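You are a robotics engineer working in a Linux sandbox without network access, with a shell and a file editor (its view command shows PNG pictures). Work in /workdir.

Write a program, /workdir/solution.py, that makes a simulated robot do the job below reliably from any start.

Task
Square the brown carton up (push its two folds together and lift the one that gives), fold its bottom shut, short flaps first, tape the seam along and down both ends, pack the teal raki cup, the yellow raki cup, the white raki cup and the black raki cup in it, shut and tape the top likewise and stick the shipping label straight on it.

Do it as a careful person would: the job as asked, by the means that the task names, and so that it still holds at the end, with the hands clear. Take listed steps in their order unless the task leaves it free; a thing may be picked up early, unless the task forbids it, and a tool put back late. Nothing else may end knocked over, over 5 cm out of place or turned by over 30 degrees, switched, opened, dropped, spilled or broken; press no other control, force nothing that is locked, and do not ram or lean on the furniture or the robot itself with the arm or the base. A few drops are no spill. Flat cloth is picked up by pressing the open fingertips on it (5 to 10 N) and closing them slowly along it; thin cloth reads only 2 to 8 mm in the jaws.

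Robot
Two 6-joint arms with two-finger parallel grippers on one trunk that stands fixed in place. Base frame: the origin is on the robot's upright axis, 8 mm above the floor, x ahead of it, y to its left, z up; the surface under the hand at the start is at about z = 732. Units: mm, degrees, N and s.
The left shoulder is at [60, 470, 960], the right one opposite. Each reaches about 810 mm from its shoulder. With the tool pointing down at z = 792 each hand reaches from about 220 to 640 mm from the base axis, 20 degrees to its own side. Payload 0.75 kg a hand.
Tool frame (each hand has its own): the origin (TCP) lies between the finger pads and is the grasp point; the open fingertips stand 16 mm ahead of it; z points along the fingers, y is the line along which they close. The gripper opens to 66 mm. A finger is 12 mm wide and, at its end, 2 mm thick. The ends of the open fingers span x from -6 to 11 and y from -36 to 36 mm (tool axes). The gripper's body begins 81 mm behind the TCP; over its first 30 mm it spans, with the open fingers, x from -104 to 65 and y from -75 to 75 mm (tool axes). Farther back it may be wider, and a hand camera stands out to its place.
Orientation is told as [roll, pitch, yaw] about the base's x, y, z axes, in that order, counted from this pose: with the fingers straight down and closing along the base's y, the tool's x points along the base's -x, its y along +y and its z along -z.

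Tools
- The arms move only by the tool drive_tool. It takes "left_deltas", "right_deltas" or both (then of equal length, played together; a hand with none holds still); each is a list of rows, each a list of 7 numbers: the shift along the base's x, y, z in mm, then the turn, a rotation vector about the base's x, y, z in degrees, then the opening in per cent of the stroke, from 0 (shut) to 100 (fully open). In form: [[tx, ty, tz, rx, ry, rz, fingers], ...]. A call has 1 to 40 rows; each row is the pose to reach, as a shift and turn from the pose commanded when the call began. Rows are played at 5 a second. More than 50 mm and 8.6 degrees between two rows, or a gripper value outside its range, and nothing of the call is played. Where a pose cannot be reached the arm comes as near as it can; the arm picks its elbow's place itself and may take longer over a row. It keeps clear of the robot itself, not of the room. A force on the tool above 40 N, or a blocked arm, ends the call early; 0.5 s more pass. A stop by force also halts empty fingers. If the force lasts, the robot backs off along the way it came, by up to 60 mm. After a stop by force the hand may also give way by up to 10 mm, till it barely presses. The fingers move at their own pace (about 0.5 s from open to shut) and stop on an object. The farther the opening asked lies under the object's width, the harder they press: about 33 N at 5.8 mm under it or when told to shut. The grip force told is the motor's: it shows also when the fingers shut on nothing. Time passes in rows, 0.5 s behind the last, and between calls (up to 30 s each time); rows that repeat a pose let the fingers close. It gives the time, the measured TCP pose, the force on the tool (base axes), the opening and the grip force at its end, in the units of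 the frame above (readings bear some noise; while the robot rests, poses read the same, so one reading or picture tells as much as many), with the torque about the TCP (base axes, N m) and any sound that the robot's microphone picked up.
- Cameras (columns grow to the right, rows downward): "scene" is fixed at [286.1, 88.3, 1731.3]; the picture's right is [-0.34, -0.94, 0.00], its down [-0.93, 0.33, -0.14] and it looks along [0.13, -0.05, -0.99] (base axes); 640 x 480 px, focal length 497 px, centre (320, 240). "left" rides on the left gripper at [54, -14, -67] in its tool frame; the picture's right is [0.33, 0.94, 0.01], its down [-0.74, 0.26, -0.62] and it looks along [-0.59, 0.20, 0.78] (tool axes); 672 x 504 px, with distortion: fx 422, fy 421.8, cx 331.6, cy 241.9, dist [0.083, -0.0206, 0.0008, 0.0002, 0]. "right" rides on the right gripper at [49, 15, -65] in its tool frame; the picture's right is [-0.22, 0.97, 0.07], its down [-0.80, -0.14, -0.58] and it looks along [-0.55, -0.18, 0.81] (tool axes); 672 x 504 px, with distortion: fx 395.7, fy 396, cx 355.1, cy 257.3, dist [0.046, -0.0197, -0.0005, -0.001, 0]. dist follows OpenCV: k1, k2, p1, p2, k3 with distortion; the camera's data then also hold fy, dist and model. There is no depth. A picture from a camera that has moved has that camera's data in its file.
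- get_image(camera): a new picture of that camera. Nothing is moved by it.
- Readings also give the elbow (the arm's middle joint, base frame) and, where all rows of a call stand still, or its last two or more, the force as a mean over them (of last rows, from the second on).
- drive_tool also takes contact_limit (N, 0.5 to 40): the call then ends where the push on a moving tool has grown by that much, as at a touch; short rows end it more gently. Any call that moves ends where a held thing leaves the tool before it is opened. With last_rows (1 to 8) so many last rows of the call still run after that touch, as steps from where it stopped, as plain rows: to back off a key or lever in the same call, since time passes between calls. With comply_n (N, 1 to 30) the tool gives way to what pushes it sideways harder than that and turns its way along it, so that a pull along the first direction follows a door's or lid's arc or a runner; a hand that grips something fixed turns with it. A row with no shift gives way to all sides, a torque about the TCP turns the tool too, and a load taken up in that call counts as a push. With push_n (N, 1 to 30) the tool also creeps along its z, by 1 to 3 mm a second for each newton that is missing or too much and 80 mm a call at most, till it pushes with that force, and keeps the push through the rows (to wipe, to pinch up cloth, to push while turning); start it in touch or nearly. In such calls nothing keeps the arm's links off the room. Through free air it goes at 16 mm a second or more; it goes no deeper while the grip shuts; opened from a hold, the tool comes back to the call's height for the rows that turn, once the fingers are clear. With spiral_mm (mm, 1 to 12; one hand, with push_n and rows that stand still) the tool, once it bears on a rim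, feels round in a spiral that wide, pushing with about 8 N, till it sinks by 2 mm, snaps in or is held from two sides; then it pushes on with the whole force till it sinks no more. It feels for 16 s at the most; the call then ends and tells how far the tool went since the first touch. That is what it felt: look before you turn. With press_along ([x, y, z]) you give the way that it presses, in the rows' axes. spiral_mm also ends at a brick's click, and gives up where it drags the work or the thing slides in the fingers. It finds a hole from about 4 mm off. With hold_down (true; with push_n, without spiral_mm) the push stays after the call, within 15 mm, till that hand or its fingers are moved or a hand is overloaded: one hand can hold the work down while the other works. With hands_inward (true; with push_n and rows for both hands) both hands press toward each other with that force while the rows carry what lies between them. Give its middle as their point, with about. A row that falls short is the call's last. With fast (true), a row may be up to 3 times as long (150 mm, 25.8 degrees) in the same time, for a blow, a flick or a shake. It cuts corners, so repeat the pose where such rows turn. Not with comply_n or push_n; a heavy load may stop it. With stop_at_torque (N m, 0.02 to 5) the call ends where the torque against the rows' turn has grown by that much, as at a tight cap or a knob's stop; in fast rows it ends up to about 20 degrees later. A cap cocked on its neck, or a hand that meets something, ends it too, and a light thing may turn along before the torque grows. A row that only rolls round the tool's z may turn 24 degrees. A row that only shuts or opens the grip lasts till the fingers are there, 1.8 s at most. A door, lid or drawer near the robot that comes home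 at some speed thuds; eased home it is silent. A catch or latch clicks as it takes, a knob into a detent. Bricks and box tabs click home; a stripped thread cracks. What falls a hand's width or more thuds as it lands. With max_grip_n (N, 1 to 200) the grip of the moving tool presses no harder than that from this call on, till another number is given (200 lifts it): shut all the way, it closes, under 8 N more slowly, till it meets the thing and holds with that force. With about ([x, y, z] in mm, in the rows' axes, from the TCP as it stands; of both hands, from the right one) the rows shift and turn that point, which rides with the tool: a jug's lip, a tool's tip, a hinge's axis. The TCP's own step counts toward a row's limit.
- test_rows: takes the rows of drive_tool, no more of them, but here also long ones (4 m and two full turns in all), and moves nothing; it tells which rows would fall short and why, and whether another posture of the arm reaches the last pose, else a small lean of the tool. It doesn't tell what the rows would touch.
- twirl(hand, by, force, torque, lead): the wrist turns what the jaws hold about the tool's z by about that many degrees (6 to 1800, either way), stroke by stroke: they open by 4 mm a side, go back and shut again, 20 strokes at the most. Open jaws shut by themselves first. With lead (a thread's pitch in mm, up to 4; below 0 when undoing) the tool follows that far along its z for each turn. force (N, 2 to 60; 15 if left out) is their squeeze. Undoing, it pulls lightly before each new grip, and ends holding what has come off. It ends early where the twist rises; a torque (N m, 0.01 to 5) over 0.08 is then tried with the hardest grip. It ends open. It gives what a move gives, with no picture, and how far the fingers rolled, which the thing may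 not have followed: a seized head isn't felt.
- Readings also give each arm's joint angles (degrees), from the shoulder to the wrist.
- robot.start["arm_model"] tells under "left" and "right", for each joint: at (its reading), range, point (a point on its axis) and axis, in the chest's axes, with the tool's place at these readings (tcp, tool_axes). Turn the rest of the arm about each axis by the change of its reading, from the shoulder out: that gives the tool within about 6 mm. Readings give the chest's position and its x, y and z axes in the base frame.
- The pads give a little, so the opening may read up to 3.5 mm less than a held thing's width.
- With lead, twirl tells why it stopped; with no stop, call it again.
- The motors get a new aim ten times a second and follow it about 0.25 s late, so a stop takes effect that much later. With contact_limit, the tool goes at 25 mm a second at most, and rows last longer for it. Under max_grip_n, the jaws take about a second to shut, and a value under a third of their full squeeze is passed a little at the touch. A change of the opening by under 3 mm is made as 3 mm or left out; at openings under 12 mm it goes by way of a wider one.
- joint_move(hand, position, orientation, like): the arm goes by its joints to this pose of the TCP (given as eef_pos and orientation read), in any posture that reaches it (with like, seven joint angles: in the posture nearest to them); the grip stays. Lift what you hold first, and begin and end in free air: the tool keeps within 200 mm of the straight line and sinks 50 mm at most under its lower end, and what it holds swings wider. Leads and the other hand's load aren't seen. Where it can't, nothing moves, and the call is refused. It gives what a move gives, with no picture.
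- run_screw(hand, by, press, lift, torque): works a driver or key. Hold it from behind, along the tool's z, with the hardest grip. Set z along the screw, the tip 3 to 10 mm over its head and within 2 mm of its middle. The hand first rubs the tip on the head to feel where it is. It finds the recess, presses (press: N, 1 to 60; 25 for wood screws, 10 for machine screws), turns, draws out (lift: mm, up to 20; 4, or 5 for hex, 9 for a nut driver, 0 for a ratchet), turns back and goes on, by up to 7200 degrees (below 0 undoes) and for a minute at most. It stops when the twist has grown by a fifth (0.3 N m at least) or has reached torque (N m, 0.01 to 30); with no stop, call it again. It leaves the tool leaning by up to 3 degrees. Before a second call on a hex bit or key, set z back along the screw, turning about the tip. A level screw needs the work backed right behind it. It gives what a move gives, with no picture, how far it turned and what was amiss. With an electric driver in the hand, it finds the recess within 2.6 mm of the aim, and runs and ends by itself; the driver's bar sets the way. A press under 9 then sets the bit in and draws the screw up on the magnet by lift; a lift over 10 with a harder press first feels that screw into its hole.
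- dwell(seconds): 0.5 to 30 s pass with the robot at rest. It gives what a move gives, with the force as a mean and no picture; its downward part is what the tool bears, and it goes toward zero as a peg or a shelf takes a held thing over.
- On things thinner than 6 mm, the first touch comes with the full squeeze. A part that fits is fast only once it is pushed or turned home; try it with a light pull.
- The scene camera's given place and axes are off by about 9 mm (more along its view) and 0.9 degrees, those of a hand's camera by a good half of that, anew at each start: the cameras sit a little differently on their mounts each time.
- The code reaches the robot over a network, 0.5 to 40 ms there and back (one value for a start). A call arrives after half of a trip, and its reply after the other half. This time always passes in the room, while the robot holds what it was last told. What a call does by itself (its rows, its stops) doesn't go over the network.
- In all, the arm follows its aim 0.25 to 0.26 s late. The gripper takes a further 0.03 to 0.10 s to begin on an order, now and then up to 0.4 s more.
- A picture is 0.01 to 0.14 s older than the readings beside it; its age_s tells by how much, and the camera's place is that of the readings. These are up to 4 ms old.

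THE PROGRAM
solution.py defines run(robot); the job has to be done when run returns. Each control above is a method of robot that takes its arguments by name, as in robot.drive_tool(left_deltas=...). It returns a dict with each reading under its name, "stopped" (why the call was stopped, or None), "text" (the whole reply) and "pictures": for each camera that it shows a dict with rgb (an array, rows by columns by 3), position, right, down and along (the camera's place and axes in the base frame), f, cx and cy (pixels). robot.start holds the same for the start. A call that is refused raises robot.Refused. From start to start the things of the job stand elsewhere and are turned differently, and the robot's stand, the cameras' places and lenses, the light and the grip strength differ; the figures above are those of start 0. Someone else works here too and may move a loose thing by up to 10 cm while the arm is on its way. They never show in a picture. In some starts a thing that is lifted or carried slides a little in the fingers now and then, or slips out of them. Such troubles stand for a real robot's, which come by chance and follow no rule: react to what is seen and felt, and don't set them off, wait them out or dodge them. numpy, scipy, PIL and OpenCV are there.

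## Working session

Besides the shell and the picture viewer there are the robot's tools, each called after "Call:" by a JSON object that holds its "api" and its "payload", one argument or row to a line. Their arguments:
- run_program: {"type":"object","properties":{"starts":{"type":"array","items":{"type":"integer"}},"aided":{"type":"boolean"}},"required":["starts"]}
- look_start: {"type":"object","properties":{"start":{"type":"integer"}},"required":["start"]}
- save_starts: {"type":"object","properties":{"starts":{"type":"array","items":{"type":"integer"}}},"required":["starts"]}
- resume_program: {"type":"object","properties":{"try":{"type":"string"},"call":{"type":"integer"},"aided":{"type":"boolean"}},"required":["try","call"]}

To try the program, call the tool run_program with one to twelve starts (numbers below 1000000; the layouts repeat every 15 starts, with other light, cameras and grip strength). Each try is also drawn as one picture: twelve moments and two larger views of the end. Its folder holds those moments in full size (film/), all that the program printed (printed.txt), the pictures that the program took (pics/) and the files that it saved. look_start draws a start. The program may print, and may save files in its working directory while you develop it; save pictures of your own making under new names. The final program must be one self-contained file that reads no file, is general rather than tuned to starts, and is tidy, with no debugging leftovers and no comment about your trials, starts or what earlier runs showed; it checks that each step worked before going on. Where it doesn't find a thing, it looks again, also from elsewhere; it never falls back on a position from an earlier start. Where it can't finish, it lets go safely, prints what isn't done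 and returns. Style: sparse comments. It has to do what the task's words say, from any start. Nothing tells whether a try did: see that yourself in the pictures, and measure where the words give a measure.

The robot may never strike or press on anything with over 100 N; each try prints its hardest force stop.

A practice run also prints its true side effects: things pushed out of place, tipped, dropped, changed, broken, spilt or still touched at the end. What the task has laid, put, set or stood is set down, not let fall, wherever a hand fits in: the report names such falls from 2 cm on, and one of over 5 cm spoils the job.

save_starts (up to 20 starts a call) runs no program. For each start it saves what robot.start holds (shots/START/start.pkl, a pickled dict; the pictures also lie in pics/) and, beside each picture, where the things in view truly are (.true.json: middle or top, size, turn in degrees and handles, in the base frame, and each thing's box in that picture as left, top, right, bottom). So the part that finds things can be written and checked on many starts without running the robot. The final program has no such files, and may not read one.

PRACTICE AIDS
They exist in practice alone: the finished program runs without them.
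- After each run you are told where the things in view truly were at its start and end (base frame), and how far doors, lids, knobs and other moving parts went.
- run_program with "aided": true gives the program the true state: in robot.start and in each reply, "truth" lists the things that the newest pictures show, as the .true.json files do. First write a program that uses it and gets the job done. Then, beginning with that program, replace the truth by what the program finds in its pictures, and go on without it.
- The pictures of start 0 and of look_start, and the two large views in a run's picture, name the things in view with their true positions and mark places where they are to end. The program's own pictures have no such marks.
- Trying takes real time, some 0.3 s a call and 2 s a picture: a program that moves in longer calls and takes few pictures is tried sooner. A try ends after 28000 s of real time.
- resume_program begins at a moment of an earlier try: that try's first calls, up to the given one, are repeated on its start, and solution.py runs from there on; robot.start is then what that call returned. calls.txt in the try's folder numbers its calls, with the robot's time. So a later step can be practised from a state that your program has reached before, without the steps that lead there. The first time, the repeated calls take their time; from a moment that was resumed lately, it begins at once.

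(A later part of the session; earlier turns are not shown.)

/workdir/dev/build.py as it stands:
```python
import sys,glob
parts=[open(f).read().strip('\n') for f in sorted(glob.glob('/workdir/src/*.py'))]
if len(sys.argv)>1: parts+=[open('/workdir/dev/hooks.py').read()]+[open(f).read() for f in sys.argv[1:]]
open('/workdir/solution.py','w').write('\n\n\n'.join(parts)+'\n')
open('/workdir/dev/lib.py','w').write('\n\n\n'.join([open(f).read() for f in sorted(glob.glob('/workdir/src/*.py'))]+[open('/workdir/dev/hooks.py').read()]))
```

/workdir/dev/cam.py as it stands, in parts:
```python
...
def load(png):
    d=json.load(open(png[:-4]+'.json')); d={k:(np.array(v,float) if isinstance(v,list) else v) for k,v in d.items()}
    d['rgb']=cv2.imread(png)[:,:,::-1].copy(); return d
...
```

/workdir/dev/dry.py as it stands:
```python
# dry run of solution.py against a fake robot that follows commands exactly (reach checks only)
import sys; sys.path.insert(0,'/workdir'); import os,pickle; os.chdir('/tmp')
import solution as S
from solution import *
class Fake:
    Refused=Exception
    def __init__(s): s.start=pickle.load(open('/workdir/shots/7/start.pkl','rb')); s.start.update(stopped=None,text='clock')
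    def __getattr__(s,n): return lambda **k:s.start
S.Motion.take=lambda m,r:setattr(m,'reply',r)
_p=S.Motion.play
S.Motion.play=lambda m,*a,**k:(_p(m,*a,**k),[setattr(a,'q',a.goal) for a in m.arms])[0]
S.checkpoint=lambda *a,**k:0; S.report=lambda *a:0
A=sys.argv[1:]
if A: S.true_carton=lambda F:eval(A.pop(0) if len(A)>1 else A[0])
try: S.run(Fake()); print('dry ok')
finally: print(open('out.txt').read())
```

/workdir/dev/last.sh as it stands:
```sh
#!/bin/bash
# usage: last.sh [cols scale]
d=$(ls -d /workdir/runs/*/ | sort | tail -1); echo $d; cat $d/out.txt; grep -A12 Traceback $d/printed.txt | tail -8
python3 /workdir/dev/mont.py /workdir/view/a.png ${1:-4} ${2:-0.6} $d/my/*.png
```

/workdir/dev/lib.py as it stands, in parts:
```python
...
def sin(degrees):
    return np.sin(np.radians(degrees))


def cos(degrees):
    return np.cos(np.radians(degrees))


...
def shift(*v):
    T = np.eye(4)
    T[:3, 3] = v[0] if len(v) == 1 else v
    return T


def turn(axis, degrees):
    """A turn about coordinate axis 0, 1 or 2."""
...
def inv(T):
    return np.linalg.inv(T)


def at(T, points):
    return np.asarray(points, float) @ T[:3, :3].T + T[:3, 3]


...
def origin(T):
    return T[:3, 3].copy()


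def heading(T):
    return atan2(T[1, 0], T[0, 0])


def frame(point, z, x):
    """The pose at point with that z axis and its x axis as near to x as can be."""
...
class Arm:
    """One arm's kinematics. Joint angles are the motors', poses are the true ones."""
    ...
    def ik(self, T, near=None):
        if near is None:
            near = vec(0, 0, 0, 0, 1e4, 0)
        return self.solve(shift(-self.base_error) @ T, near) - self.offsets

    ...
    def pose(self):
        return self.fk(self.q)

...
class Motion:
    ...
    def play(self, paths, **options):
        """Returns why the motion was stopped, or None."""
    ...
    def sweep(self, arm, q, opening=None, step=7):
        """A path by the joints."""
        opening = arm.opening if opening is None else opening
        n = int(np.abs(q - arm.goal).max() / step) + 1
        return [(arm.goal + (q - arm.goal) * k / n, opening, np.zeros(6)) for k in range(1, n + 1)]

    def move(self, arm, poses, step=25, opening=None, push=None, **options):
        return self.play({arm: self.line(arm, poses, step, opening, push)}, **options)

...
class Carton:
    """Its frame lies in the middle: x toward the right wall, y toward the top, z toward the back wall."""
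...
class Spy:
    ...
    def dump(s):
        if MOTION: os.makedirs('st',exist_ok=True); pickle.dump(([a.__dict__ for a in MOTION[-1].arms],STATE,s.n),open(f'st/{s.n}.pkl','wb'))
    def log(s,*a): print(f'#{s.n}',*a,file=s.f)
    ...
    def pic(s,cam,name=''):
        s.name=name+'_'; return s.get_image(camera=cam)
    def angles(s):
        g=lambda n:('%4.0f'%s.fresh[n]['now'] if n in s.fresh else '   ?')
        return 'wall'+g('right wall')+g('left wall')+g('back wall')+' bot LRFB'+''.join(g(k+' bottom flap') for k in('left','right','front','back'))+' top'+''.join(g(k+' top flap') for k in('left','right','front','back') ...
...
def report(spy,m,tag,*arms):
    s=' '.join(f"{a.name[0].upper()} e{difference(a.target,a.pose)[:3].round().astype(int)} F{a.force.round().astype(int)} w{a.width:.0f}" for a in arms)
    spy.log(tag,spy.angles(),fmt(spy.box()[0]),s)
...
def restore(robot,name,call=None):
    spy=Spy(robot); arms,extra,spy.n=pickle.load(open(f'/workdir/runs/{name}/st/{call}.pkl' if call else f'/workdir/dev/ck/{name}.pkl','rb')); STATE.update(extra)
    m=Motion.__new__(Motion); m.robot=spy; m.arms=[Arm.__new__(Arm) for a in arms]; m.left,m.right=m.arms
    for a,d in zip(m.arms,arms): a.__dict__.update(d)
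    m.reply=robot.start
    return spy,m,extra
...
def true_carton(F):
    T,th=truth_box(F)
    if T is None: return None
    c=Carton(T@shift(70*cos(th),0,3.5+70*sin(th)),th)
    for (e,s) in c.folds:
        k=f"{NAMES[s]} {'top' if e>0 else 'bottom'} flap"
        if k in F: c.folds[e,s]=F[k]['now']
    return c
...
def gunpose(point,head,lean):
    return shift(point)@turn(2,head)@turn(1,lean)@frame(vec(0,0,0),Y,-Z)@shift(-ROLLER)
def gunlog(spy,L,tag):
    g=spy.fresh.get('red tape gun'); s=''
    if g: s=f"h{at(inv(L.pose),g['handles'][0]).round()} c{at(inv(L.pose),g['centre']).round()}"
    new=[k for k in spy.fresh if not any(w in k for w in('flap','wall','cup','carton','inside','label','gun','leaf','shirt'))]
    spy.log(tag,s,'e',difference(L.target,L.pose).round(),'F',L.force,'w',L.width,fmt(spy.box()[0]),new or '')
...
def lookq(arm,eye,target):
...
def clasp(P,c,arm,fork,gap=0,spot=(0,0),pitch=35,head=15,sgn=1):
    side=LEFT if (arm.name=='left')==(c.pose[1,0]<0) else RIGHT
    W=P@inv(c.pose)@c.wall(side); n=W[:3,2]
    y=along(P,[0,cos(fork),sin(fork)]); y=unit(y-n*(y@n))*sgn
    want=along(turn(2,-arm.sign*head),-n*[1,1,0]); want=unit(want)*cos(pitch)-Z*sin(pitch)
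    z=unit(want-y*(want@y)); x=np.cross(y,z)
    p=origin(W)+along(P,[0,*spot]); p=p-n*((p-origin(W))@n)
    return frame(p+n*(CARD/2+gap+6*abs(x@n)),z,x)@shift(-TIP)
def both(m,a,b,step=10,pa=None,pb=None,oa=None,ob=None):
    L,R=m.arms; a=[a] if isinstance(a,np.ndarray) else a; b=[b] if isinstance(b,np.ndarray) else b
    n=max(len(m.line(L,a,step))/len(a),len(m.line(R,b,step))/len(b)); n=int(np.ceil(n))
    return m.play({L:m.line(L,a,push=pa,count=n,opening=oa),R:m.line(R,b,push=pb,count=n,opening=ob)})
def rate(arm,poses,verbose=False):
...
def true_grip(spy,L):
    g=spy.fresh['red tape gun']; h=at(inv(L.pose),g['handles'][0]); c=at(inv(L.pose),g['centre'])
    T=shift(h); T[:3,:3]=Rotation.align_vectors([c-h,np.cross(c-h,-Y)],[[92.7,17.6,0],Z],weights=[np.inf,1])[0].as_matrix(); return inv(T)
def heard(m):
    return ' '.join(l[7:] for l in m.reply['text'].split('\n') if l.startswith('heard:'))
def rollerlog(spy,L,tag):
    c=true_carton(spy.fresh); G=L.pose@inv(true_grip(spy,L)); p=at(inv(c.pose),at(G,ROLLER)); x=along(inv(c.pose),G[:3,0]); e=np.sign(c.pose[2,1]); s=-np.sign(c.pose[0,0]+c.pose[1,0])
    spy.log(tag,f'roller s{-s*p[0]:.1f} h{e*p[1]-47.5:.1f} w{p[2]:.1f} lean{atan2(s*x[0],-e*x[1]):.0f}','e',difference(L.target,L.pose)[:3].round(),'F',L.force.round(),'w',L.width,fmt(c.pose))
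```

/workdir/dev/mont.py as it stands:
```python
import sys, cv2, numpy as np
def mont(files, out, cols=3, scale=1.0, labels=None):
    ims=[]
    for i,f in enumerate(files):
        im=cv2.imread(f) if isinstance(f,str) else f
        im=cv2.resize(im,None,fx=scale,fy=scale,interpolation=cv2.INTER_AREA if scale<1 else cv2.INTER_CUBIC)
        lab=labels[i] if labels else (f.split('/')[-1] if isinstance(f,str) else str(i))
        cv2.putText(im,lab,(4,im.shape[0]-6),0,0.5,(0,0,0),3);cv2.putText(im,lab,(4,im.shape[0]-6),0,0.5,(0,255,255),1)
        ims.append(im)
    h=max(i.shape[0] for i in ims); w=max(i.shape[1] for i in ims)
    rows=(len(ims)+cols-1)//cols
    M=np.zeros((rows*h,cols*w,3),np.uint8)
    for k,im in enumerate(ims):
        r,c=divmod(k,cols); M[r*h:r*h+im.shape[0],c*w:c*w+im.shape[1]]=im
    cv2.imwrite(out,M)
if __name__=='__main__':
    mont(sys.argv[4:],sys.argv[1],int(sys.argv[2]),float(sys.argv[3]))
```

View /workdir/view/a.png

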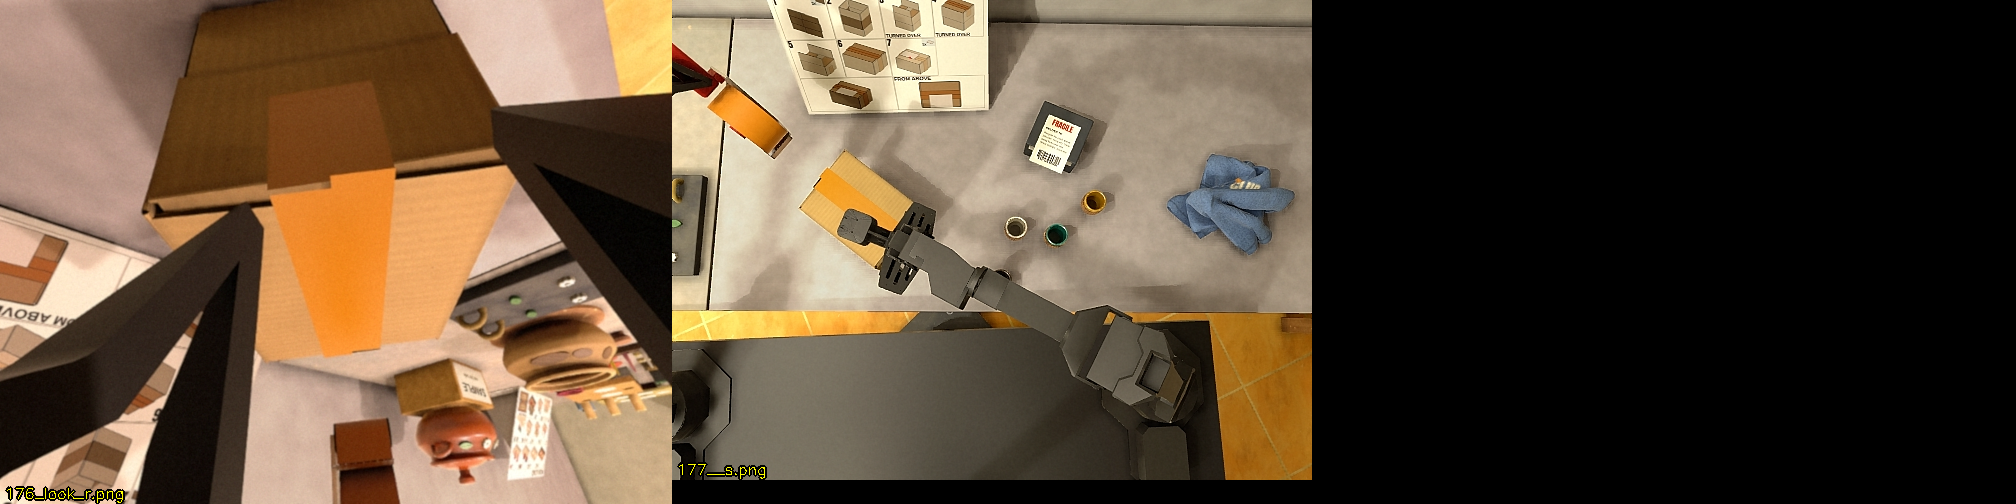

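```bash
cd /workdir && cat > exp/tape9.py <<'E'
def run(robot):
    spy,m,e=restore(robot,'048_start7',164); L,R=m.arms; top,hd,d=e['top'],e['hd'],e['d']; l=np.cross(Z,d)
    P=lambda s,z,lean,o=0:gunpose(top+s*d+Z*z+o*l,hd,lean)@grip
    def wr(F,s,z,lean): return np.r_[F,np.cross(top+s*d+Z*z-origin(P(s,z,lean)),F)]
    def go(s,z,lean,fd,fz,step=3): m.move(L,P(s,z,lean),step,push=wr(d*fd+Z*fz,s,z,lean)); rollerlog(spy,L,f's{s} z{z}')
    grip=true_grip(spy,L)
    for a in (62,56,50,45,40,35,30,25,20):
        go(112,-46,a,-3,0)
        if 'snap' in heard(m): break
    for s in (130,150,170,190): go(s,-40,50,0,0)
    go(170,60,30,0,0,10)
    m.move(R,shift(0,0,70)@R.target,5,opening=66); report(spy,m,'Roff')
    G=shift(521,393,779)@turn(2,14)@shift(-92.7,-17.6,0)
    T=G@frame([50,0,0],[cos(57),0,-sin(57)],X)
    m.play({L:m.sweep(L,L.ik(shift(0,0,330)@T),step=5)}); m.move(L,shift(0,0,80)@G@grip,15); m.move(L,shift(0,0,2)@G@grip,4); gunlog(spy,L,'down'); L.load=None; m.grip(L,50); m.move(L,shift(0,0,200)@L.target); gunlog(spy,L,'off')
    m.play({L:m.sweep(L,lookq(L,top+230*d+60*Z,top+90*d-20*Z),66)}); spy.pic('left','look'); report(spy,m,'look')
    spy.dump()
E
python3 dev/build.py exp/tape9.py
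```

```text
(no output)
```

Call:
{"api": "resume_program", "payload": {
  "try": "048_start7",
  "call": 164,
  "aided": true
}}

```text
start 7: the program ran to its end; ended at 419 s after 18 calls; force stops 0; side effects: none; picture: runs/049_start7/film.png
truly, at the start (base frame, mm): brown carton middle [472.0, 71.0, 751.0], turned -90.0 degrees; teal raki cup middle [374.0, -305.0, 774.0], turned -58.0 degrees; brown carton inside top [432.0, 71.0, 823.0], turned -90.0 degrees; yellow raki cup middle [446.0, -394.0, 774.0], turned 70.0 degrees; white raki cup middle [393.0, -216.0, 774.0], turned 126.0 degrees; black raki cup middle [278.0, -176.0, 774.0], turned 14.0 degrees; shipping label middle [570.0, -307.0, 825.0], turned -116.0 degrees; brown carton left bottom flap middle [394.0, 96.0, 758.0], turned to 0.0 degrees (shut 90.0, open 0.0); brown carton front bottom flap middle [390.0, 70.0, 751.0], turned to 0.0 degrees (shut 90.0, open 0.0); brown carton back bottom flap middle [391.0, -69.0, 760.0], turned to 0.0 degrees (shut 90.0, open 0.0); brown carton left wall middle [472.0, 96.0, 758.0], turned to 2.0 degrees (shut 90.0, open 0.0); brown carton back wall middle [473.0, -69.0, 760.0], turned to 178.0 degrees (shut 90.0, open 0.0); label feeder middle [594.0, -319.0, 787.0], turned -116.0 degrees; brown carton right wall middle [473.0, -94.0, 754.0], turned to 2.0 degrees (shut 90.0, open 0.0); brown carton left top flap middle [549.0, 97.0, 758.0], turned to 0.0 degrees (shut 90.0, open 0.0); brown carton front top flap middle [553.0, 71.0, 751.0], turned to 0.0 degrees (shut 90.0, open 0.0)
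truly, at the end (base frame, mm): brown carton middle [366.0, 139.0, 866.0], turned -130.0 degrees; teal raki cup middle [374.0, -305.0, 774.0], turned -58.0 degrees; brown carton inside top [421.0, 93.0, 906.0], turned -130.0 degrees; yellow raki cup middle [446.0, -394.0, 774.0], turned 70.0 degrees; white raki cup middle [393.0, -216.0, 774.0], turned 126.0 degrees; black raki cup middle [278.0, -176.0, 774.0], turned 14.0 degrees; shipping label middle [570.0, -307.0, 825.0], turned -116.0 degrees; brown carton left wall middle [485.0, 170.0, 866.0], turned to 92.5 degrees (shut 90.0, open 0.0); brown carton back bottom flap middle [453.0, 75.0, 912.0], turned to 90.3 degrees (shut 90.0, open 0.0); brown carton left bottom flap middle [463.0, 141.0, 908.0], turned to 89.9 degrees (shut 90.0, open 0.0); brown carton right bottom flap middle [382.0, 49.0, 908.0], turned to 89.9 degrees (shut 90.0, open 0.0); brown carton back wall middle [480.0, 52.0, 866.0], turned to 87.5 degrees (shut 90.0, open 0.0); brown carton front bottom flap middle [393.0, 116.0, 912.0], turned to 90.3 degrees (shut 90.0, open 0.0); brown carton left top flap middle [485.0, 170.0, 789.0], turned to -0.0 degrees (shut 90.0, open 0.0); brown carton right wall middle [361.0, 21.0, 866.0], turned to 92.5 degrees (shut 90.0, open 0.0); brown carton back top flap middle [480.0, 52.0, 785.0], turned to 0.4 degrees (shut 90.0, open 0.0)
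truly, parts that move: brown carton left bottom flap turns from 90 (shut) to 0 (open) degrees: 0 at the start, 0 to 90 on the way, 89.9 at the end; brown carton front bottom flap turns from 90 (shut) to 0 (open) degrees: 0 at the start, 0 to 90.3 on the way, 90.3 at the end; brown carton back bottom flap turns from 90 (shut) to 0 (open) degrees: 0 at the start, 0 to 90.3 on the way, 90.3 at the end; brown carton left wall turns from 90 (shut) to 0 (open) degrees: 2 at the start, 2 to 92.5 on the way, 92.5 at the end; brown carton back wall turns from 90 (shut) to 0 (open) degrees: 178 at the start, 87.4 to 178 on the way, 87.5 at the end; brown carton right wall turns from 90 (shut) to 0 (open) degrees: 2 at the start, 2 to 92.6 on the way, 92.5 at the end; brown carton left top flap turns from 90 (shut) to 0 (open) degrees: 0 at the start, 0 to 0 on the way, -0 at the end; brown carton front top flap turns from 90 (shut) to 0 (open) degrees: 0 at the start, 0 to 0 on the way, 0 at the end
```

```bash
cd /workdir && dev/last.sh 3 1
```

```text
/workdir/runs/049_start7/
#165 s112 z-46 roller s112.2 h-48.7 w1.6 lean62 e [-1. -2. -2.] F [ 8.  4. -4.] w 22.2 [423  95 866][ -90    0 -130]
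#166 s112 z-46 roller s112.1 h-48.2 w3.4 lean56 e [-1. -2. -2.] F [ 6.  4. -5.] w 22.2 [423  95 866][ -90    0 -130]
#167 s112 z-46 roller s113.2 h-49.0 w1.4 lean49 e [-1. -3. -2.] F [ 7.  3. -4.] w 22.4 [423  95 866][ -90    0 -130]
#168 s112 z-46 roller s112.4 h-49.3 w1.0 lean44 e [-2. -3. -2.] F [ 6.  3. -4.] w 22.4 [423  95 866][ -90    0 -130]
#169 >> heard: snap
#169 s112 z-46 roller s113.5 h-48.7 w1.8 lean39 e [-1. -3. -1.] F [ 7.  1. -4.] w 22.4 [423  95 866][ -90    0 -130]
#170 s130 z-40 roller s132.4 h-43.1 w0.9 lean49 e [-1. -1. -2.] F [-4.  0. -5.] w 22.4 [423  95 866][ -90    0 -130]
#171 s150 z-40 roller s151.4 h-42.7 w0.4 lean50 e [-0. -0. -3.] F [-4.  0. -5.] w 22.4 [423  95 866][ -90    0 -130]
#172 s170 z-40 roller s171.2 h-42.2 w1.9 lean50 e [-1. -1. -2.] F [-5. -1. -5.] w 22.4 [423  95 866][ -90    0 -130]
#173 s190 z-40 roller s191.7 h-42.2 w2.7 lean50 e [-0. -1. -2.] F [-5.  0. -4.] w 22.4 [423  95 866][ -90    0 -130]
#174 s170 z60 roller s170.7 h60.1 w1.0 lean30 e [-1.  0. -0.] F [ 0. -0. -5.] w 22.4 [423  95 866][ -90    0 -130]
#175 Roff wall  92   ?  88 bot LRFB  90  90  90  90 top   ?   0   ?   ? [365 140 866][ -90    0 -130] 
#178 down h[-24.  -3. -38.] c[ 32. -16.  38.] e [-2. -0. -2. -0.  0. -0.] F [-0.8  0.7 -2.1] w 22.1 [365 140 866][ -90    0 -130] ['loop handle']
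#180 off h[-187.   -1.   80.] c[-131.  -14.  156.] e [-0. -0. -2.  0.  0. -0.] F [-0.5  0.8 -0.6] w 50.1 [365 140 866][ -90    0 -130] ['loop handle']
#182 look wall  92  92  88 bot LRFB  90  90  90  90 top  -0   ?   ?   0 [365 140 866][ -90    0 -130] 
```

View /workdir/view/a.png

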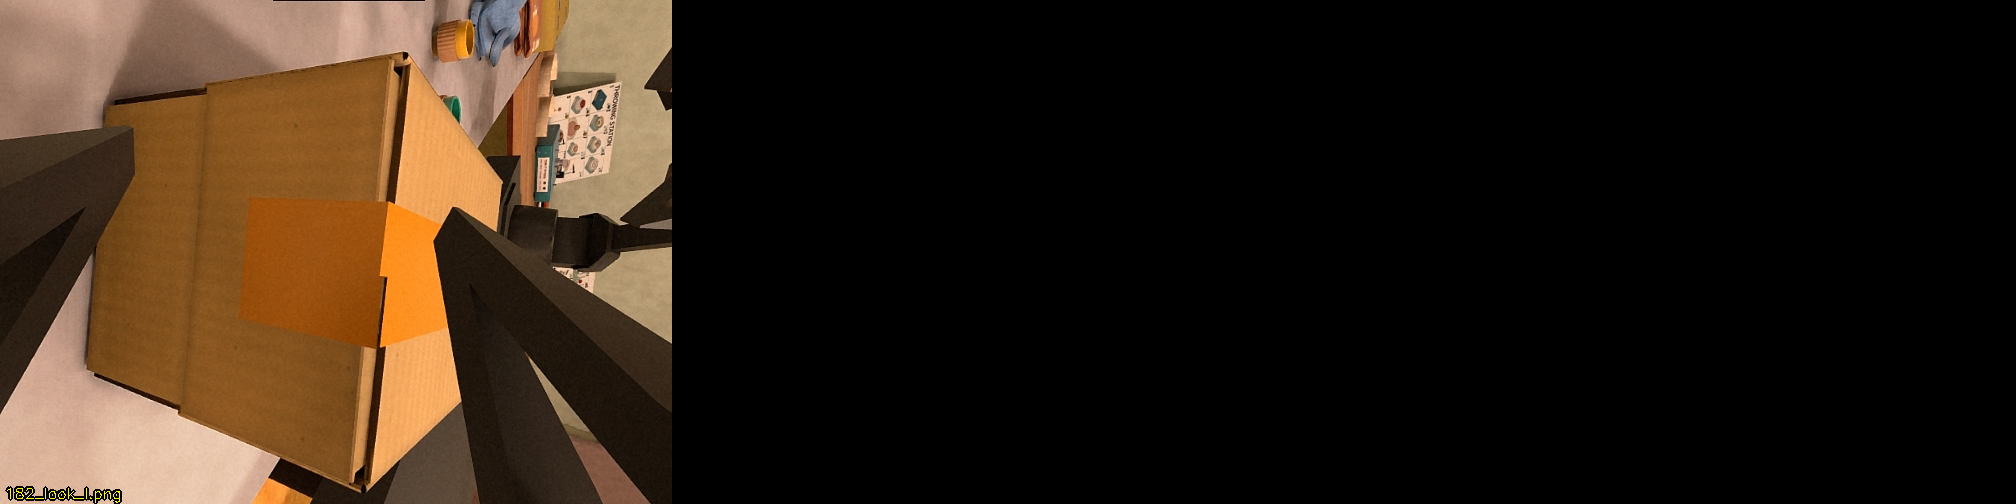

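```bash
cd /workdir && cat > /tmp/s.py <<'E'
import sys; sys.path.insert(0,'/workdir/dev')
from lib import *
import lib, itertools
L,R=[Arm(n,lib._st) for n in('left','right')]
c=Carton(shift(423,95,866)@turn(2,-130)@turn(0,-90),90); zt=750
def path(dirn,mid,hm):
    out=[]
    for k in np.linspace(0,1,13):
        a=180*np.clip((k-.15)/.7,0,1); xy=[np.interp(k,[0,.15,.85,1],[p,q,q,r]) for p,q,r in zip((423,95),mid,(380,0))]
        yaw=np.interp(k,[0,.15,.85,1],[-130,hm,hm,-90]); z=np.interp(k,[0,.15,.85,1],[91,150,150,72])+zt
        out.append(shift(*xy,z)@turn(2,yaw)@turn(0,-90+dirn*a)@shift(0,-25,0))
    return out
for dirn in (1,-1):
  for mid,hm in (((423,95),-130),((400,50),-110),((400,0),-90)):
    for arm in (L,R):
        res=[]
        for pitch,head,sgn in itertools.product((20,35),(-15,0,15),(1,-1)):
            ps=[clasp(P,c,arm,90,0,(25,0),pitch,head,sgn) for P in path(dirn,mid,hm)]
            if ps[0][2,0]<0: continue
            r=rate(arm,ps); res.append((round(r[0]),pitch,head,sgn,r[3][3:].round(),r[4][3:].round()))
        print(dirn,mid,arm.name,sorted(res,key=lambda r:-r[0])[:2])
E
python3 /tmp/s.py | sed 's/array//g'
```

```text
1 (423, 95) left [(-2, 20, 15, -1, ([ 60., 104.,  59.]), ([ 105.,   59., -152.])), (-12, 35, 15, -1, ([48., 95., 60.]), ([  90.,   44., -134.]))]
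1 (423, 95) right [(6, 20, -15, 1, ([ 20., -40., 169.]), ([-75., -59.,  28.])), (6, 20, 15, 1, ([ 20., -40., 169.]), ([-75., -59.,  28.]))]
1 (400, 50) left [(13, 35, 15, -1, ([48., 95., 60.]), ([  90.,   44., -134.])), (12, 35, -15, -1, ([48., 95., 60.]), ([  90.,   44., -134.]))]
1 (400, 50) right [(-3, 35, -15, 1, ([ 40., -16., 148.]), ([  90.,   44., -134.])), (-3, 35, 15, 1, ([ 40., -16., 148.]), ([-90., -44.,  46.]))]
1 (400, 0) left [(13, 35, -15, -1, ([48., 95., 60.]), ([  90.,   44., -134.])), (13, 35, 15, -1, ([48., 95., 60.]), ([  90.,   44., -134.]))]
1 (400, 0) right [(-1, 35, -15, 1, ([ 40., -16., 148.]), ([  90.,   44., -134.])), (-1, 35, 0, 1, ([-143.,   17.,  -29.]), ([  91.,   45., -135.]))]
-1 (423, 95) left [(-4, 20, 15, -1, ([ 60., 104.,  59.]), ([ 105.,   59., -152.])), (-12, 35, 15, -1, ([48., 95., 60.]), ([  90.,   44., -134.]))]
-1 (423, 95) right [(0, 35, 0, 1, ([ 37., -17., 151.]), ([-89., -45.,  45.])), (-1, 20, 15, 1, ([-160.,   40.,  -11.]), ([-75., -59.,  28.]))]
-1 (400, 50) left [(9, 35, 15, -1, ([-132.,  -95., -120.]), ([-90., -44.,  46.])), (5, 35, 0, -1, ([-131.,  -96., -120.]), ([-89., -45.,  45.]))]
-1 (400, 50) right [(-4, 20, -15, 1, ([-160.,   40.,  -11.]), ([ 105.,   59., -152.])), (-4, 20, 0, 1, ([-161.,   41.,  -10.]), ([ 106.,   60., -153.]))]
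-1 (400, 0) left [(10, 35, -15, -1, ([-132.,  -95., -120.]), ([-90., -44.,  46.])), (10, 35, 15, -1, ([-132.,  -95., -120.]), ([-90., -44.,  46.]))]
-1 (400, 0) right [(-2, 35, 0, 1, ([ 37., -17., 151.]), ([-89., -45.,  45.])), (-4, 20, -15, 1, ([-160.,   40.,  -11.]), ([ 105.,   59., -152.]))]
```

```bash
cd /workdir && cat > exp/flip.py <<'E'
def run(robot):
    spy,m,e=restore(robot,'049_start7',182); L,R=m.arms; c=true_carton(spy.fresh); zt=749.7
    mid,hm=(415,75),-122; Ps=[]
    for k in np.linspace(0,1,21):
        a=180*np.clip((k-.15)/.7,0,1); xy=[np.interp(k,[0,.15,.85,.95],[p,q,q,r]) for p,q,r in zip(origin(c.pose),mid,(380,0))]
        yaw=np.interp(k,[0,.15,.85,.95],[heading(c.pose),hm,hm,-90]); z=np.interp(k,[0,.15,.85,.95,1],[91,150,150,90,71])+zt
        Ps.append(shift(*xy,z)@turn(2,yaw)@turn(0,-90+a)@shift(0,-25,0))
    A=lambda P,g=0:clasp(P,c,L,90,g,(25,0),35,15,-1); B=lambda P,g=0:clasp(P,c,R,90,g,(25,0),23,-15,1)
    ra,rb=rate(L,[A(Ps[0],20)]+[A(P) for P in Ps]),rate(R,[B(Ps[0],20)]+[B(P) for P in Ps]); spy.log(ra,rb)
    m.move(L,shift(0,30,100)@L.target); m.move(R,shift(-30,-120,60)@R.target)
    m.play({L:m.sweep(L,L.ik(shift(0,0,100)@A(Ps[0],30),ra[3]),60),R:m.sweep(R,R.ik(shift(0,0,100)@B(Ps[0],30),rb[3]),60)})
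    m.play({L:m.sweep(L,ra[3],step=3),R:m.sweep(R,rb[3],step=3)})
    both(m,A(Ps[0]),B(Ps[0]),4); report(spy,m,'touch',L,R)
    for k,P in enumerate(Ps):
        both(m,A(P),B(P),12 if 0<k<20 else 3,P[:3,0]*6,-P[:3,0]*6)
        if k%2==0: report(spy,m,f'k{k}',L,R)
    both(m,A(P,20),B(P,20),4); report(spy,m,'off',L,R); both(m,shift(0,0,150)@A(P,50),shift(0,0,150)@B(P,50),20)
    spy.pic('scene'); spy.dump()
E
python3 dev/build.py exp/flip.py && python3 dev/dry.py "Carton(shift(423,95,866.5)@turn(2,-130)@turn(0,-90),90)"
```

```text
#182 (np.float64(8.43534960445539), np.float64(8.43534960445539), np.float64(42.34939299007909), array([13.7, 57.7, 52.2, 50.9, 95.6, 57.9]), array([  30.4,   28.6,  116.2,   94.2,   42.4, -135.9])) (np.float64(-7.3829297461031445), np.float64(-7.3829297461031445), np.float64(26.067167716306432), array([  62.4,   31.1,  118.7, -156.2,   38. ,   -6.5]), array([  26.9,   34.8,  116.5,  106. ,   56.7, -144.7]))
Traceback (most recent call last):
  File "/workdir/dev/dry.py", line 15, in <module>
    try: S.run(Fake()); print('dry ok')
         ~~~~~^^^^^^^^
  File "/workdir/solution.py", line 539, in run
    both(m,A(P),B(P),12 if 0<k<20 else 3,P[:3,0]*6,-P[:3,0]*6)
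    ~~~~^^^^^^^^^^^^^^^^^^^^^^^^^^^^^^^^^^^^^^^^^^^^^^^^^^^^^^
  File "/workdir/solution.py", line 501, in both
    n=max(len(m.line(L,a,step))/len(a),len(m.line(R,b,step))/len(b)); n=int(np.ceil(n))
                                           ~~~~~~^^^^^^^^^^
  File "/workdir/solution.py", line 271, in line
    raise Failed(f"the {arm.name} hand cannot reach {origin(T).round()} {q.round()}")
solution.Failed: the right hand cannot reach [353. -24. 905.] [  56.   23.  119. -176.   29.    4.]
```

```bash
cd /workdir && cat > /tmp/s.py <<'E'
import sys; sys.path.insert(0,'/workdir/dev')
from lib import *
import lib, itertools
L,R=[Arm(n,lib._st) for n in('left','right')]
for a in (L,R): z=pickle.load(open('/workdir/dev/cal.pkl','rb'))[7,a.name]; a.offsets=z[:6]; a.base_error=z[6:9]
c=Carton(shift(423,95,866)@turn(2,-130)@turn(0,-90),90); zt=750
def path(dirn,mid,hm):
    out=[]
    for k in np.linspace(0,1,21):
        a=180*np.clip((k-.15)/.7,0,1); xy=[np.interp(k,[0,.15,.85,1],[p,q,q,r]) for p,q,r in zip((423,95),mid,(380,0))]
        yaw=np.interp(k,[0,.15,.85,1],[-130,hm,hm,-90]); z=np.interp(k,[0,.15,.85,1],[91,150,150,72])+zt
        out.append(shift(*xy,z)@turn(2,yaw)@turn(0,-90+dirn*a)@shift(0,-25,0))
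    return out
for fork in (90,75,60,105):
  for pitch in (15,23):
    ps=[clasp(P,c,R,fork,0,(25,0),pitch,-15,1) for P in path(1,(415,85),-130)]; print(fork,pitch,end=' '); rate(R,ps,True)
ps=[clasp(P,c,L,90,0,(25,0),35,15,-1) for P in path(1,(415,85),-130)]; rate(L,ps,True)
E
python3 /tmp/s.py | sed 's/array//g'
```

```text
90 15 [(-9, 36, ([  62.,   37.,  115., -160.,   49.,   -4.]), ([ 25.,  39., 116., -69., -64.,  29.])), (-1, 35, ([ 62.,  37., 115.,  20., -47., 176.]), ([ 25.,  39., 116., -69., -64.,  29.]))]
90 23 [(-9, 24, ([  62.,   33.,  114., -156.,   35.,   -8.]), ([ 27.,  35., 116., -74., -55.,  36.])), (3, 22, ([ 62.,  33., 114.,  24., -34., 172.]), ([ 27.,  35., 116., -74., -55.,  36.]))]
75 15 [(-8, 36, ([  59.,   35.,  116., -169.,   44.,   17.]), ([  25.,   39.,  113.,  103.,   65., -130.])), (-7, 35, ([  59.,   35.,  116.,   11.,  -43., -163.]), ([ 25.,  39., 113., -77., -64.,  50.]))]
75 23 [(-7, 24, ([  58.,   32.,  114., -174.,   32.,   19.]), ([  26.,   36.,  111.,   95.,   59., -122.])), (-8, 22, ([  58.,   32.,  114.,    6.,  -31., -161.]), ([ 26.,  36., 111., -85., -58.,  58.]))]
60 15 [(-8, 37, ([ 56.,  36., 116., 179.,  45.,  39.]), ([  24.,   41.,  108.,   96.,   68., -111.])), (-7, 35, ([  56.,   36.,  116.,   -1.,  -43., -141.]), ([ 24.,  41., 108., -84., -67.,  69.]))]
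60 23 [(-7, 24, ([ 54.,  33., 115., 168.,  36.,  46.]), ([  24.,   40.,  105.,   88.,   66., -103.])), (-8, 23, ([  54.,   33.,  115.,  -12.,  -34., -134.]), ([ 24.,  40., 105., -92., -64.,  77.]))]
105 15 [(-9, 36, ([  64.,   40.,  115., -155.,   56.,  -20.]), ([  26.,   41.,  118.,  118.,   70., -172.])), (15, 35, ([ 64.,  40., 115.,  25., -55., 160.]), ([ 26.,  41., 118., -62., -69.,   8.]))]
105 23 [(-9, 24, ([  65.,   36.,  114., -147.,   44.,  -27.]), ([  28.,   36.,  120.,  117.,   60., -168.])), (22, 23, ([ 65.,  36., 114.,  33., -43., 153.]), ([ 28.,  36., 120., -63., -59.,  12.]))]
[(-11, 42, ([16., 56., 56., 52., 93., 58.]), ([  30.,   28.,  116.,   94.,   42., -136.])), (-21, 45, ([  16.,   56.,   56., -128.,  -96., -122.]), ([ 30.,  28., 116., -86., -45.,  44.]))]
```

```bash
cd /workdir && sed -i 's/mid,hm=(415,75),-122/mid,hm=(405,60),-115/; s/clasp(P,c,R,90,/clasp(P,c,R,105,/' exp/flip.py && python3 dev/build.py exp/flip.py && python3 dev/dry.py "Carton(shift(423,95,866.5)@turn(2,-130)@turn(0,-90),90)" | sed 's/np.float64//g'
```

```text
#182 ((12.345371127559979), (12.345371127559979), (42.34939299007909), array([13.7, 57.7, 52.2, 50.9, 95.6, 57.9]), array([  30.4,   28.6,  116.2,   94.2,   42.4, -135.9])) ((-0.40145322259135696), (-0.40145322259135696), (29.594398891633293), array([ 65.5,  34. , 118.3,  32.4, -45.4, 154.9]), array([ 27.5,  36.1, 120.3, -62.5, -58.9,  11.3]))
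Traceback (most recent call last):
  File "/workdir/dev/dry.py", line 15, in <module>
    try: S.run(Fake()); print('dry ok')
         ~~~~~^^^^^^^^
  File "/workdir/solution.py", line 539, in run
    both(m,A(P),B(P),12 if 0<k<20 else 3,P[:3,0]*6,-P[:3,0]*6)
    ~~~~^^^^^^^^^^^^^^^^^^^^^^^^^^^^^^^^^^^^^^^^^^^^^^^^^^^^^^
  File "/workdir/solution.py", line 501, in both
    n=max(len(m.line(L,a,step))/len(a),len(m.line(R,b,step))/len(b)); n=int(np.ceil(n))
                                           ~~~~~~^^^^^^^^^^
  File "/workdir/solution.py", line 271, in line
    raise Failed(f"the {arm.name} hand cannot reach {origin(T).round()} {q.round()}")
solution.Failed: the right hand cannot reach [355. -45. 904.] [ 51.  21. 125.  -8. -37. 175.]
```

```bash
cd /workdir && sed -i 's/clasp(P,c,R,105,/clasp(P,c,R,120,/' exp/flip.py && python3 dev/build.py exp/flip.py && python3 dev/dry.py "Carton(shift(423,95,866.5)@turn(2,-130)@turn(0,-90),90)" | sed 's/np.float64//g'; python3 - <<'E'
import sys; sys.path.insert(0,'/workdir/dev')
from lib import *
import lib
R=Arm('right',lib._st); c=Carton(shift(423,95,866)@turn(2,-130)@turn(0,-90),90)
pts=[[x,y,z] for x in(-28,30) for y in(-75,75) for z in(-62,-95)]+[[-118,25,-88],[-118,-25,-88],[68,25,-60],[68,-25,-60]]
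for P in (c.pose,shift(380,0,797.5)@turn(2,-90)@turn(0,90)): print(at(clasp(P,c,R,120,0,(25,0),23,-15,1),pts)[:,2].min()-750)
E
```

```text
dry ok
#182 ((12.345371127559979), (12.345371127559979), (42.34939299007909), array([13.7, 57.7, 52.2, 50.9, 95.6, 57.9]), array([  30.4,   28.6,  116.2,   94.2,   42.4, -135.9])) ((18.21948426889), (18.21948426889), (29.512462889112605), array([ 66.8,  38.2, 118. ,  32.7, -56.1, 142.2]), array([ 27.3,  40.1, 121.1, -56.3, -67.1,  -9.7]))

-0.4156180709704813
19.842933352062005
```

```bash
cd /workdir && sed -i 's/clasp(P,c,R,120,/clasp(P,c,R,113,/; s/(25,0)/(17,0)/g; s/shift(0,-25,0)/shift(0,-17,0)/; s/\[91,150,150,90,71\]/[99,155,155,85,64]/' exp/flip.py && python3 dev/build.py exp/flip.py && python3 dev/dry.py "Carton(shift(423,95,866.5)@turn(2,-130)@turn(0,-90),90)" | sed 's/np.float64//g' | cut -c1-80
```

```text
dry ok
#182 ((13.114996769979236), (13.114996769979236), (42.3461254243633), array([13.
```

Call:
{"api": "resume_program", "payload": {
  "try": "049_start7",
  "call": 182,
  "aided": true
}}

```text
start 7: the program ran to its end; ended at 476 s after 30 calls; force stops 1, the hardest at 42 N; side effects: none; picture: runs/050_start7/film.png
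truly, at the start (base frame, mm): brown carton middle [472.0, 71.0, 751.0], turned -90.0 degrees; teal raki cup middle [374.0, -305.0, 774.0], turned -58.0 degrees; brown carton inside top [432.0, 71.0, 823.0], turned -90.0 degrees; yellow raki cup middle [446.0, -394.0, 774.0], turned 70.0 degrees; white raki cup middle [393.0, -216.0, 774.0], turned 126.0 degrees; black raki cup middle [278.0, -176.0, 774.0], turned 14.0 degrees; shipping label middle [570.0, -307.0, 825.0], turned -116.0 degrees; brown carton left bottom flap middle [394.0, 96.0, 758.0], turned to 0.0 degrees (shut 90.0, open 0.0); brown carton front bottom flap middle [390.0, 70.0, 751.0], turned to 0.0 degrees (shut 90.0, open 0.0); brown carton back bottom flap middle [391.0, -69.0, 760.0], turned to 0.0 degrees (shut 90.0, open 0.0); brown carton left wall middle [472.0, 96.0, 758.0], turned to 2.0 degrees (shut 90.0, open 0.0); brown carton back wall middle [473.0, -69.0, 760.0], turned to 178.0 degrees (shut 90.0, open 0.0); label feeder middle [594.0, -319.0, 787.0], turned -116.0 degrees; brown carton right wall middle [473.0, -94.0, 754.0], turned to 2.0 degrees (shut 90.0, open 0.0); brown carton left top flap middle [549.0, 97.0, 758.0], turned to 0.0 degrees (shut 90.0, open 0.0); brown carton front top flap middle [553.0, 71.0, 751.0], turned to 0.0 degrees (shut 90.0, open 0.0)
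truly, at the end (base frame, mm): brown carton middle [437.0, -1.0, 797.0], turned -91.0 degrees; teal raki cup middle [374.0, -305.0, 774.0], turned -58.0 degrees; brown carton inside top [365.0, 0.0, 757.0], turned -91.0 degrees; yellow raki cup middle [446.0, -394.0, 774.0], turned 70.0 degrees; white raki cup middle [395.0, -217.0, 774.0], turned 128.0 degrees; black raki cup middle [278.0, -176.0, 774.0], turned 14.0 degrees; shipping label middle [570.0, -307.0, 825.0], turned -116.0 degrees; brown carton left top flap middle [367.0, 95.0, 874.0], turned to 8.2 degrees (shut 90.0, open 0.0); brown carton right top flap middle [364.0, -83.0, 873.0], turned to 17.2 degrees (shut 90.0, open 0.0); brown carton right wall middle [364.0, -94.0, 797.0], turned to 92.5 degrees (shut 90.0, open 0.0); brown carton left wall middle [367.0, 100.0, 797.0], turned to 92.5 degrees (shut 90.0, open 0.0); brown carton front top flap middle [437.0, -1.0, 878.0], turned to 0.6 degrees (shut 90.0, open 0.0); brown carton back top flap middle [294.0, 7.0, 878.0], turned to 0.3 degrees (shut 90.0, open 0.0); brown carton right bottom flap middle [366.0, -58.0, 755.0], turned to 89.8 degrees (shut 90.0, open 0.0); brown carton left bottom flap middle [365.0, 64.0, 755.0], turned to 89.8 degrees (shut 90.0, open 0.0); brown carton back wall middle [294.0, 7.0, 797.0], turned to 87.5 degrees (shut 90.0, open 0.0)
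truly, parts that move: brown carton left bottom flap turns from 90 (shut) to 0 (open) degrees: 0 at the start, 0 to 90 on the way, 89.8 at the end; brown carton front bottom flap turns from 90 (shut) to 0 (open) degrees: 0 at the start, 0 to 90.3 on the way, 90.2 at the end; brown carton back bottom flap turns from 90 (shut) to 0 (open) degrees: 0 at the start, 0 to 90.3 on the way, 90.2 at the end; brown carton left wall turns from 90 (shut) to 0 (open) degrees: 2 at the start, 2 to 92.5 on the way, 92.5 at the end; brown carton back wall turns from 90 (shut) to 0 (open) degrees: 178 at the start, 87.5 to 178 on the way, 87.5 at the end; brown carton right wall turns from 90 (shut) to 0 (open) degrees: 2 at the start, 2 to 92.5 on the way, 92.5 at the end; brown carton left top flap turns from 90 (shut) to 0 (open) degrees: 0 at the start, 0 to 20.4 on the way, 8.2 at the end; brown carton front top flap turns from 90 (shut) to 0 (open) degrees: 0 at the start, 0 to 0.6 on the way, 0.6 at the end
```

```bash
cd /workdir && dev/last.sh 3 1 | tail -n +3
```

```text
#188 touch wall  92  92  88 bot LRFB  90  90  90  90 top  -0   0   ?   ? [365 140 866][ -90    0 -130] L e[1 1 0] F[ 5  0 -2] w60 R e[-2  0 -3] F[-2 -3  1] w60
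#189 k0 wall  92  92  88 bot LRFB  90  90  90  90 top  -0   0   ?   ? [365 140 866][ -90    0 -130] L e[1 1 0] F[ 6  7 -1] w60 R e[-1  0 -3] F[-8 -9  3] w60
#191 k2 wall  92  92  88 bot LRFB  90  90  90  90 top  -0   0   ?   ? [346 105 898][ -90   -1 -120] L e[ 0  0 -1] F[ 8  8 -1] w60 R e[-2 -1 -7] F[-3 -7 -3] w60
#193 k4 wall  92  92  88 bot LRFB  90  90  90  90 top  -0   0   ?   ? [337  89 901][ -78   -2 -116] L e[ 0  0 -2] F[ 7  7 -2] w60 R e[-2 -1 -5] F[-4 -7  0] w60
#195 k6 wall  92  92  88 bot LRFB  90  90  90  90 top  -0   0   ?   ? [340  86 871][ -52   -1 -115] L e[ 1  0 -1] F[ 5  8 -1] w60 R e[-2  0 -5] F[-5 -8  0] w60
#197 k8 wall  92  92  88 bot LRFB  90  90  90  90 top  -0   0   ?   ? [358  78 844][ -26    0 -116] L e[ 0  0 -1] F[2 8 1] w60 R e[-3  0 -4] F[-5 -9 -3] w60
#199 k10 wall  92  92  88 bot LRFB  90  90  90  90 top  -0   0   ?   ? [384  65 828][   0    0 -116] L e[-1  0 -1] F[1 9 1] w60 R e[-2 -1 -4] F[-5 -9 -2] w60
#201 k12 wall  92  92  88 bot LRFB  90  90  90  90 top  -0   0   ?   ? [417  51 824][  25    1 -116] L e[-1  0 -3] F[1 9 0] w60 R e[-3  1 -4] F[-1 -6 -2] w60
#203 k14 wall  92  92  88 bot LRFB  90  90  90  90 top  -0   0   ?   0 [447  37 839][  52    1 -115] L e[-1 -2 -2] F[ 5  7 -2] w60 R e[-3  0 -3] F[-2 -6 -1] w60
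#205 k16 wall  92  92  88 bot LRFB  90  90  90   ? top   8  13   1   0 [450  17 797][  90    0 -118] L e[-15 -19   1] F[4 1 0] w60 R e[-5  5  2] F[-1 -2  2] w60
#207 k18 wall  92  92  88 bot LRFB  90  90  90   ? top  20  19   1   0 [435  18 803][  90    4 -109] L e[-4 -7  6] F[4 6 3] w60 R e[-19  28  28] F[-6  1 18] w60
#209 >> stopped in row 8 (left hand): the force on the tool passed its limit at 42 N (the readings are from after the stop); the commanded pose is now the measured one
#209 k20 wall  92  92   ? bot LRFB  90  90  90   ? top   8  17   1   0 [439  -1 797][ 90   0 -91] L e[0 0 0] F[-1  4  3] w60 R e[0 0 0] F[-4 -5  7] w60
#210 off wall  92  92   ? bot LRFB  90  90  90   ? top   8  17   1   0 [439  -1 797][ 90   0 -91] L e[ 2 -3  7] F[0 0 1] w60 R e[-6 17 20] F[-3  4 14] w60
```

```bash
cd /workdir && sed -n 200,210p runs/050_start7/calls.txt; ls runs/050_start7/film; cat > /tmp/s.py <<'E'
import sys; sys.path.insert(0,'/workdir/dev')
from lib import *
for n in range(201,208):
    arms,_,_=pickle.load(open(f'/workdir/runs/050_start7/st/{n}.pkl','rb'))
    print(n,*[f"{a['goal'].round()} {(a['q']-a['goal'])} {a['force'].round()}" for a in arms])
E
python3 /tmp/s.py
```

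```text
200 455.8 s drive_tool
201 457.5 s drive_tool
202 459.3 s drive_tool
203 461.0 s drive_tool
204 462.6 s drive_tool
205 464.1 s drive_tool
206 465.7 s drive_tool
207 467.4 s drive_tool
208 469.0 s drive_tool
209 471.2 s drive_tool
210 473.4 s drive_tool
00_369s.png
01_390s.png
02_390s.png
03_412s.png
04_412s.png
05_435s.png
06_435s.png
07_459s.png
08_459s.png
09_476s.png
10_476s.png
11_476s.png
201 [ 14.  53.  75.  83. 101. -66.] [ 0.1  0.3 -0.  -0.2 -0.   0. ] [1. 9. 0.] [ 40.  23. 117. -59. -43.  87.] [ 0.3  0.3  0.  -0.5  0.2  0. ] [-1. -6. -2.]
202 [ 15.  54.  66.  75. 103. -73.] [ 0.1  0.3  0.1 -0.3 -0.1 -0. ] [1. 8. 0.] [ 43.  20. 119. -55. -35.  74.] [ 0.2  0.3 -0.  -0.8 -0.   0.6] [-1. -6. -2.]
203 [ 16.  52.  63.  67. 102. -83.] [ 0.2  0.1 -0.1 -0.3 -0.3 -0.1] [ 5.  7. -2.] [ 46.  18. 120. -43. -29.  53.] [ 0.2  0.2  0.1 -0.8  0.1  0.6] [-2. -6. -1.]
204 [ 17.  48.  66.  61.  97. -93.] [ 2.6 -0.   0.1  0.3 -0.1  0.1] [ 4.  2. -1.] [ 49.  18. 122. -24. -28.  26.] [ 0.9 -0.  -0.3  0.5  0.4 -0.2] [ 1. -1. -0.]
205 [  18.   42.   73.   58.   89. -105.] [ 2.7  0.1 -0.3  0.2  0.2 -0.1] [ 4.  1. -0.] [ 52.  19. 125.  -6. -32.  -0.] [ 0.9 -0.  -0.4  0.4  0.3 -0.2] [-1. -2.  2.]
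206 [  18.   35.   81.   58.   79. -118.] [ 2.8 -0.1 -0.1  0.5  0.1  0. ] [ 4. -0.  1.] [ 54.  21. 126.   2. -42. -19.] [ 1.   0.  -0.3  0.6 -0.1 -0.4] [-0. -2.  3.]
207 [  22.   30.  100.   68.   61. -122.] [ 0.9 -0.5 -0.2  0.2  0.2  0. ] [4. 6. 3.] [ 40.  27. 128. -30. -52.  -6.] [ 3.8 -1.7 -1.3  0.7 -2.  -1. ] [-6.  1. 18.]
```

```bash
cd /workdir && cat > exp/flip2.py <<'E'
def run(robot):
    spy,m,e=restore(robot,'050_start7',199); L,R=m.arms; c=Carton(shift(423,95,866)@turn(2,-130)@turn(0,-90),92.5); zt=749.7
    mid,hm=(405,60),-115
    def PP(k):
        a=180*np.clip((k-.15)/.7,0,1); xy=[np.interp(k,[0,.15,.85,.95],[p,q,q,r]) for p,q,r in zip(origin(c.pose),mid,(380,0))]
        yaw=np.interp(k,[0,.15,.85,.95],[heading(c.pose),hm,hm,-90]); z=np.interp(k,[0,.15,.85,.95,1],[99,155,155,85,64])+zt
        return shift(*xy,z)@turn(2,yaw)@turn(0,-90+a)@shift(0,-17,0)
    A=lambda P,g=0:clasp(P,c,L,90,g,(17,0),35,15,-1); B=lambda P,g=0:clasp(P,c,R,113,g,(17,0),23,-15,1)
    for k in (10,11,12,13,14,14.25,14.5,14.75,15,15.5,16,17,18,19,20):
        P=PP(k/20); both(m,A(P),B(P),12 if k<20 else 3,P[:3,0]*6,-P[:3,0]*6)
        t=true_carton(spy.fresh); spy.log(k,*[at(inv(t.pose)@a.pose,[[1.5,31,16],[1.5,-31,16]]).round().ravel() for a in m.arms],L.force,R.force,spy.angles()[-16:])
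        if t.pose[2,3]<800: break
    if k==20: both(m,A(P,20),B(P,20),4); report(spy,m,'off',L,R); both(m,shift(0,0,150)@A(P,50),shift(0,0,150)@B(P,50),20)
    spy.pic('scene'); spy.dump()
E
python3 dev/build.py exp/flip2.py
```

```text
(no output)
```

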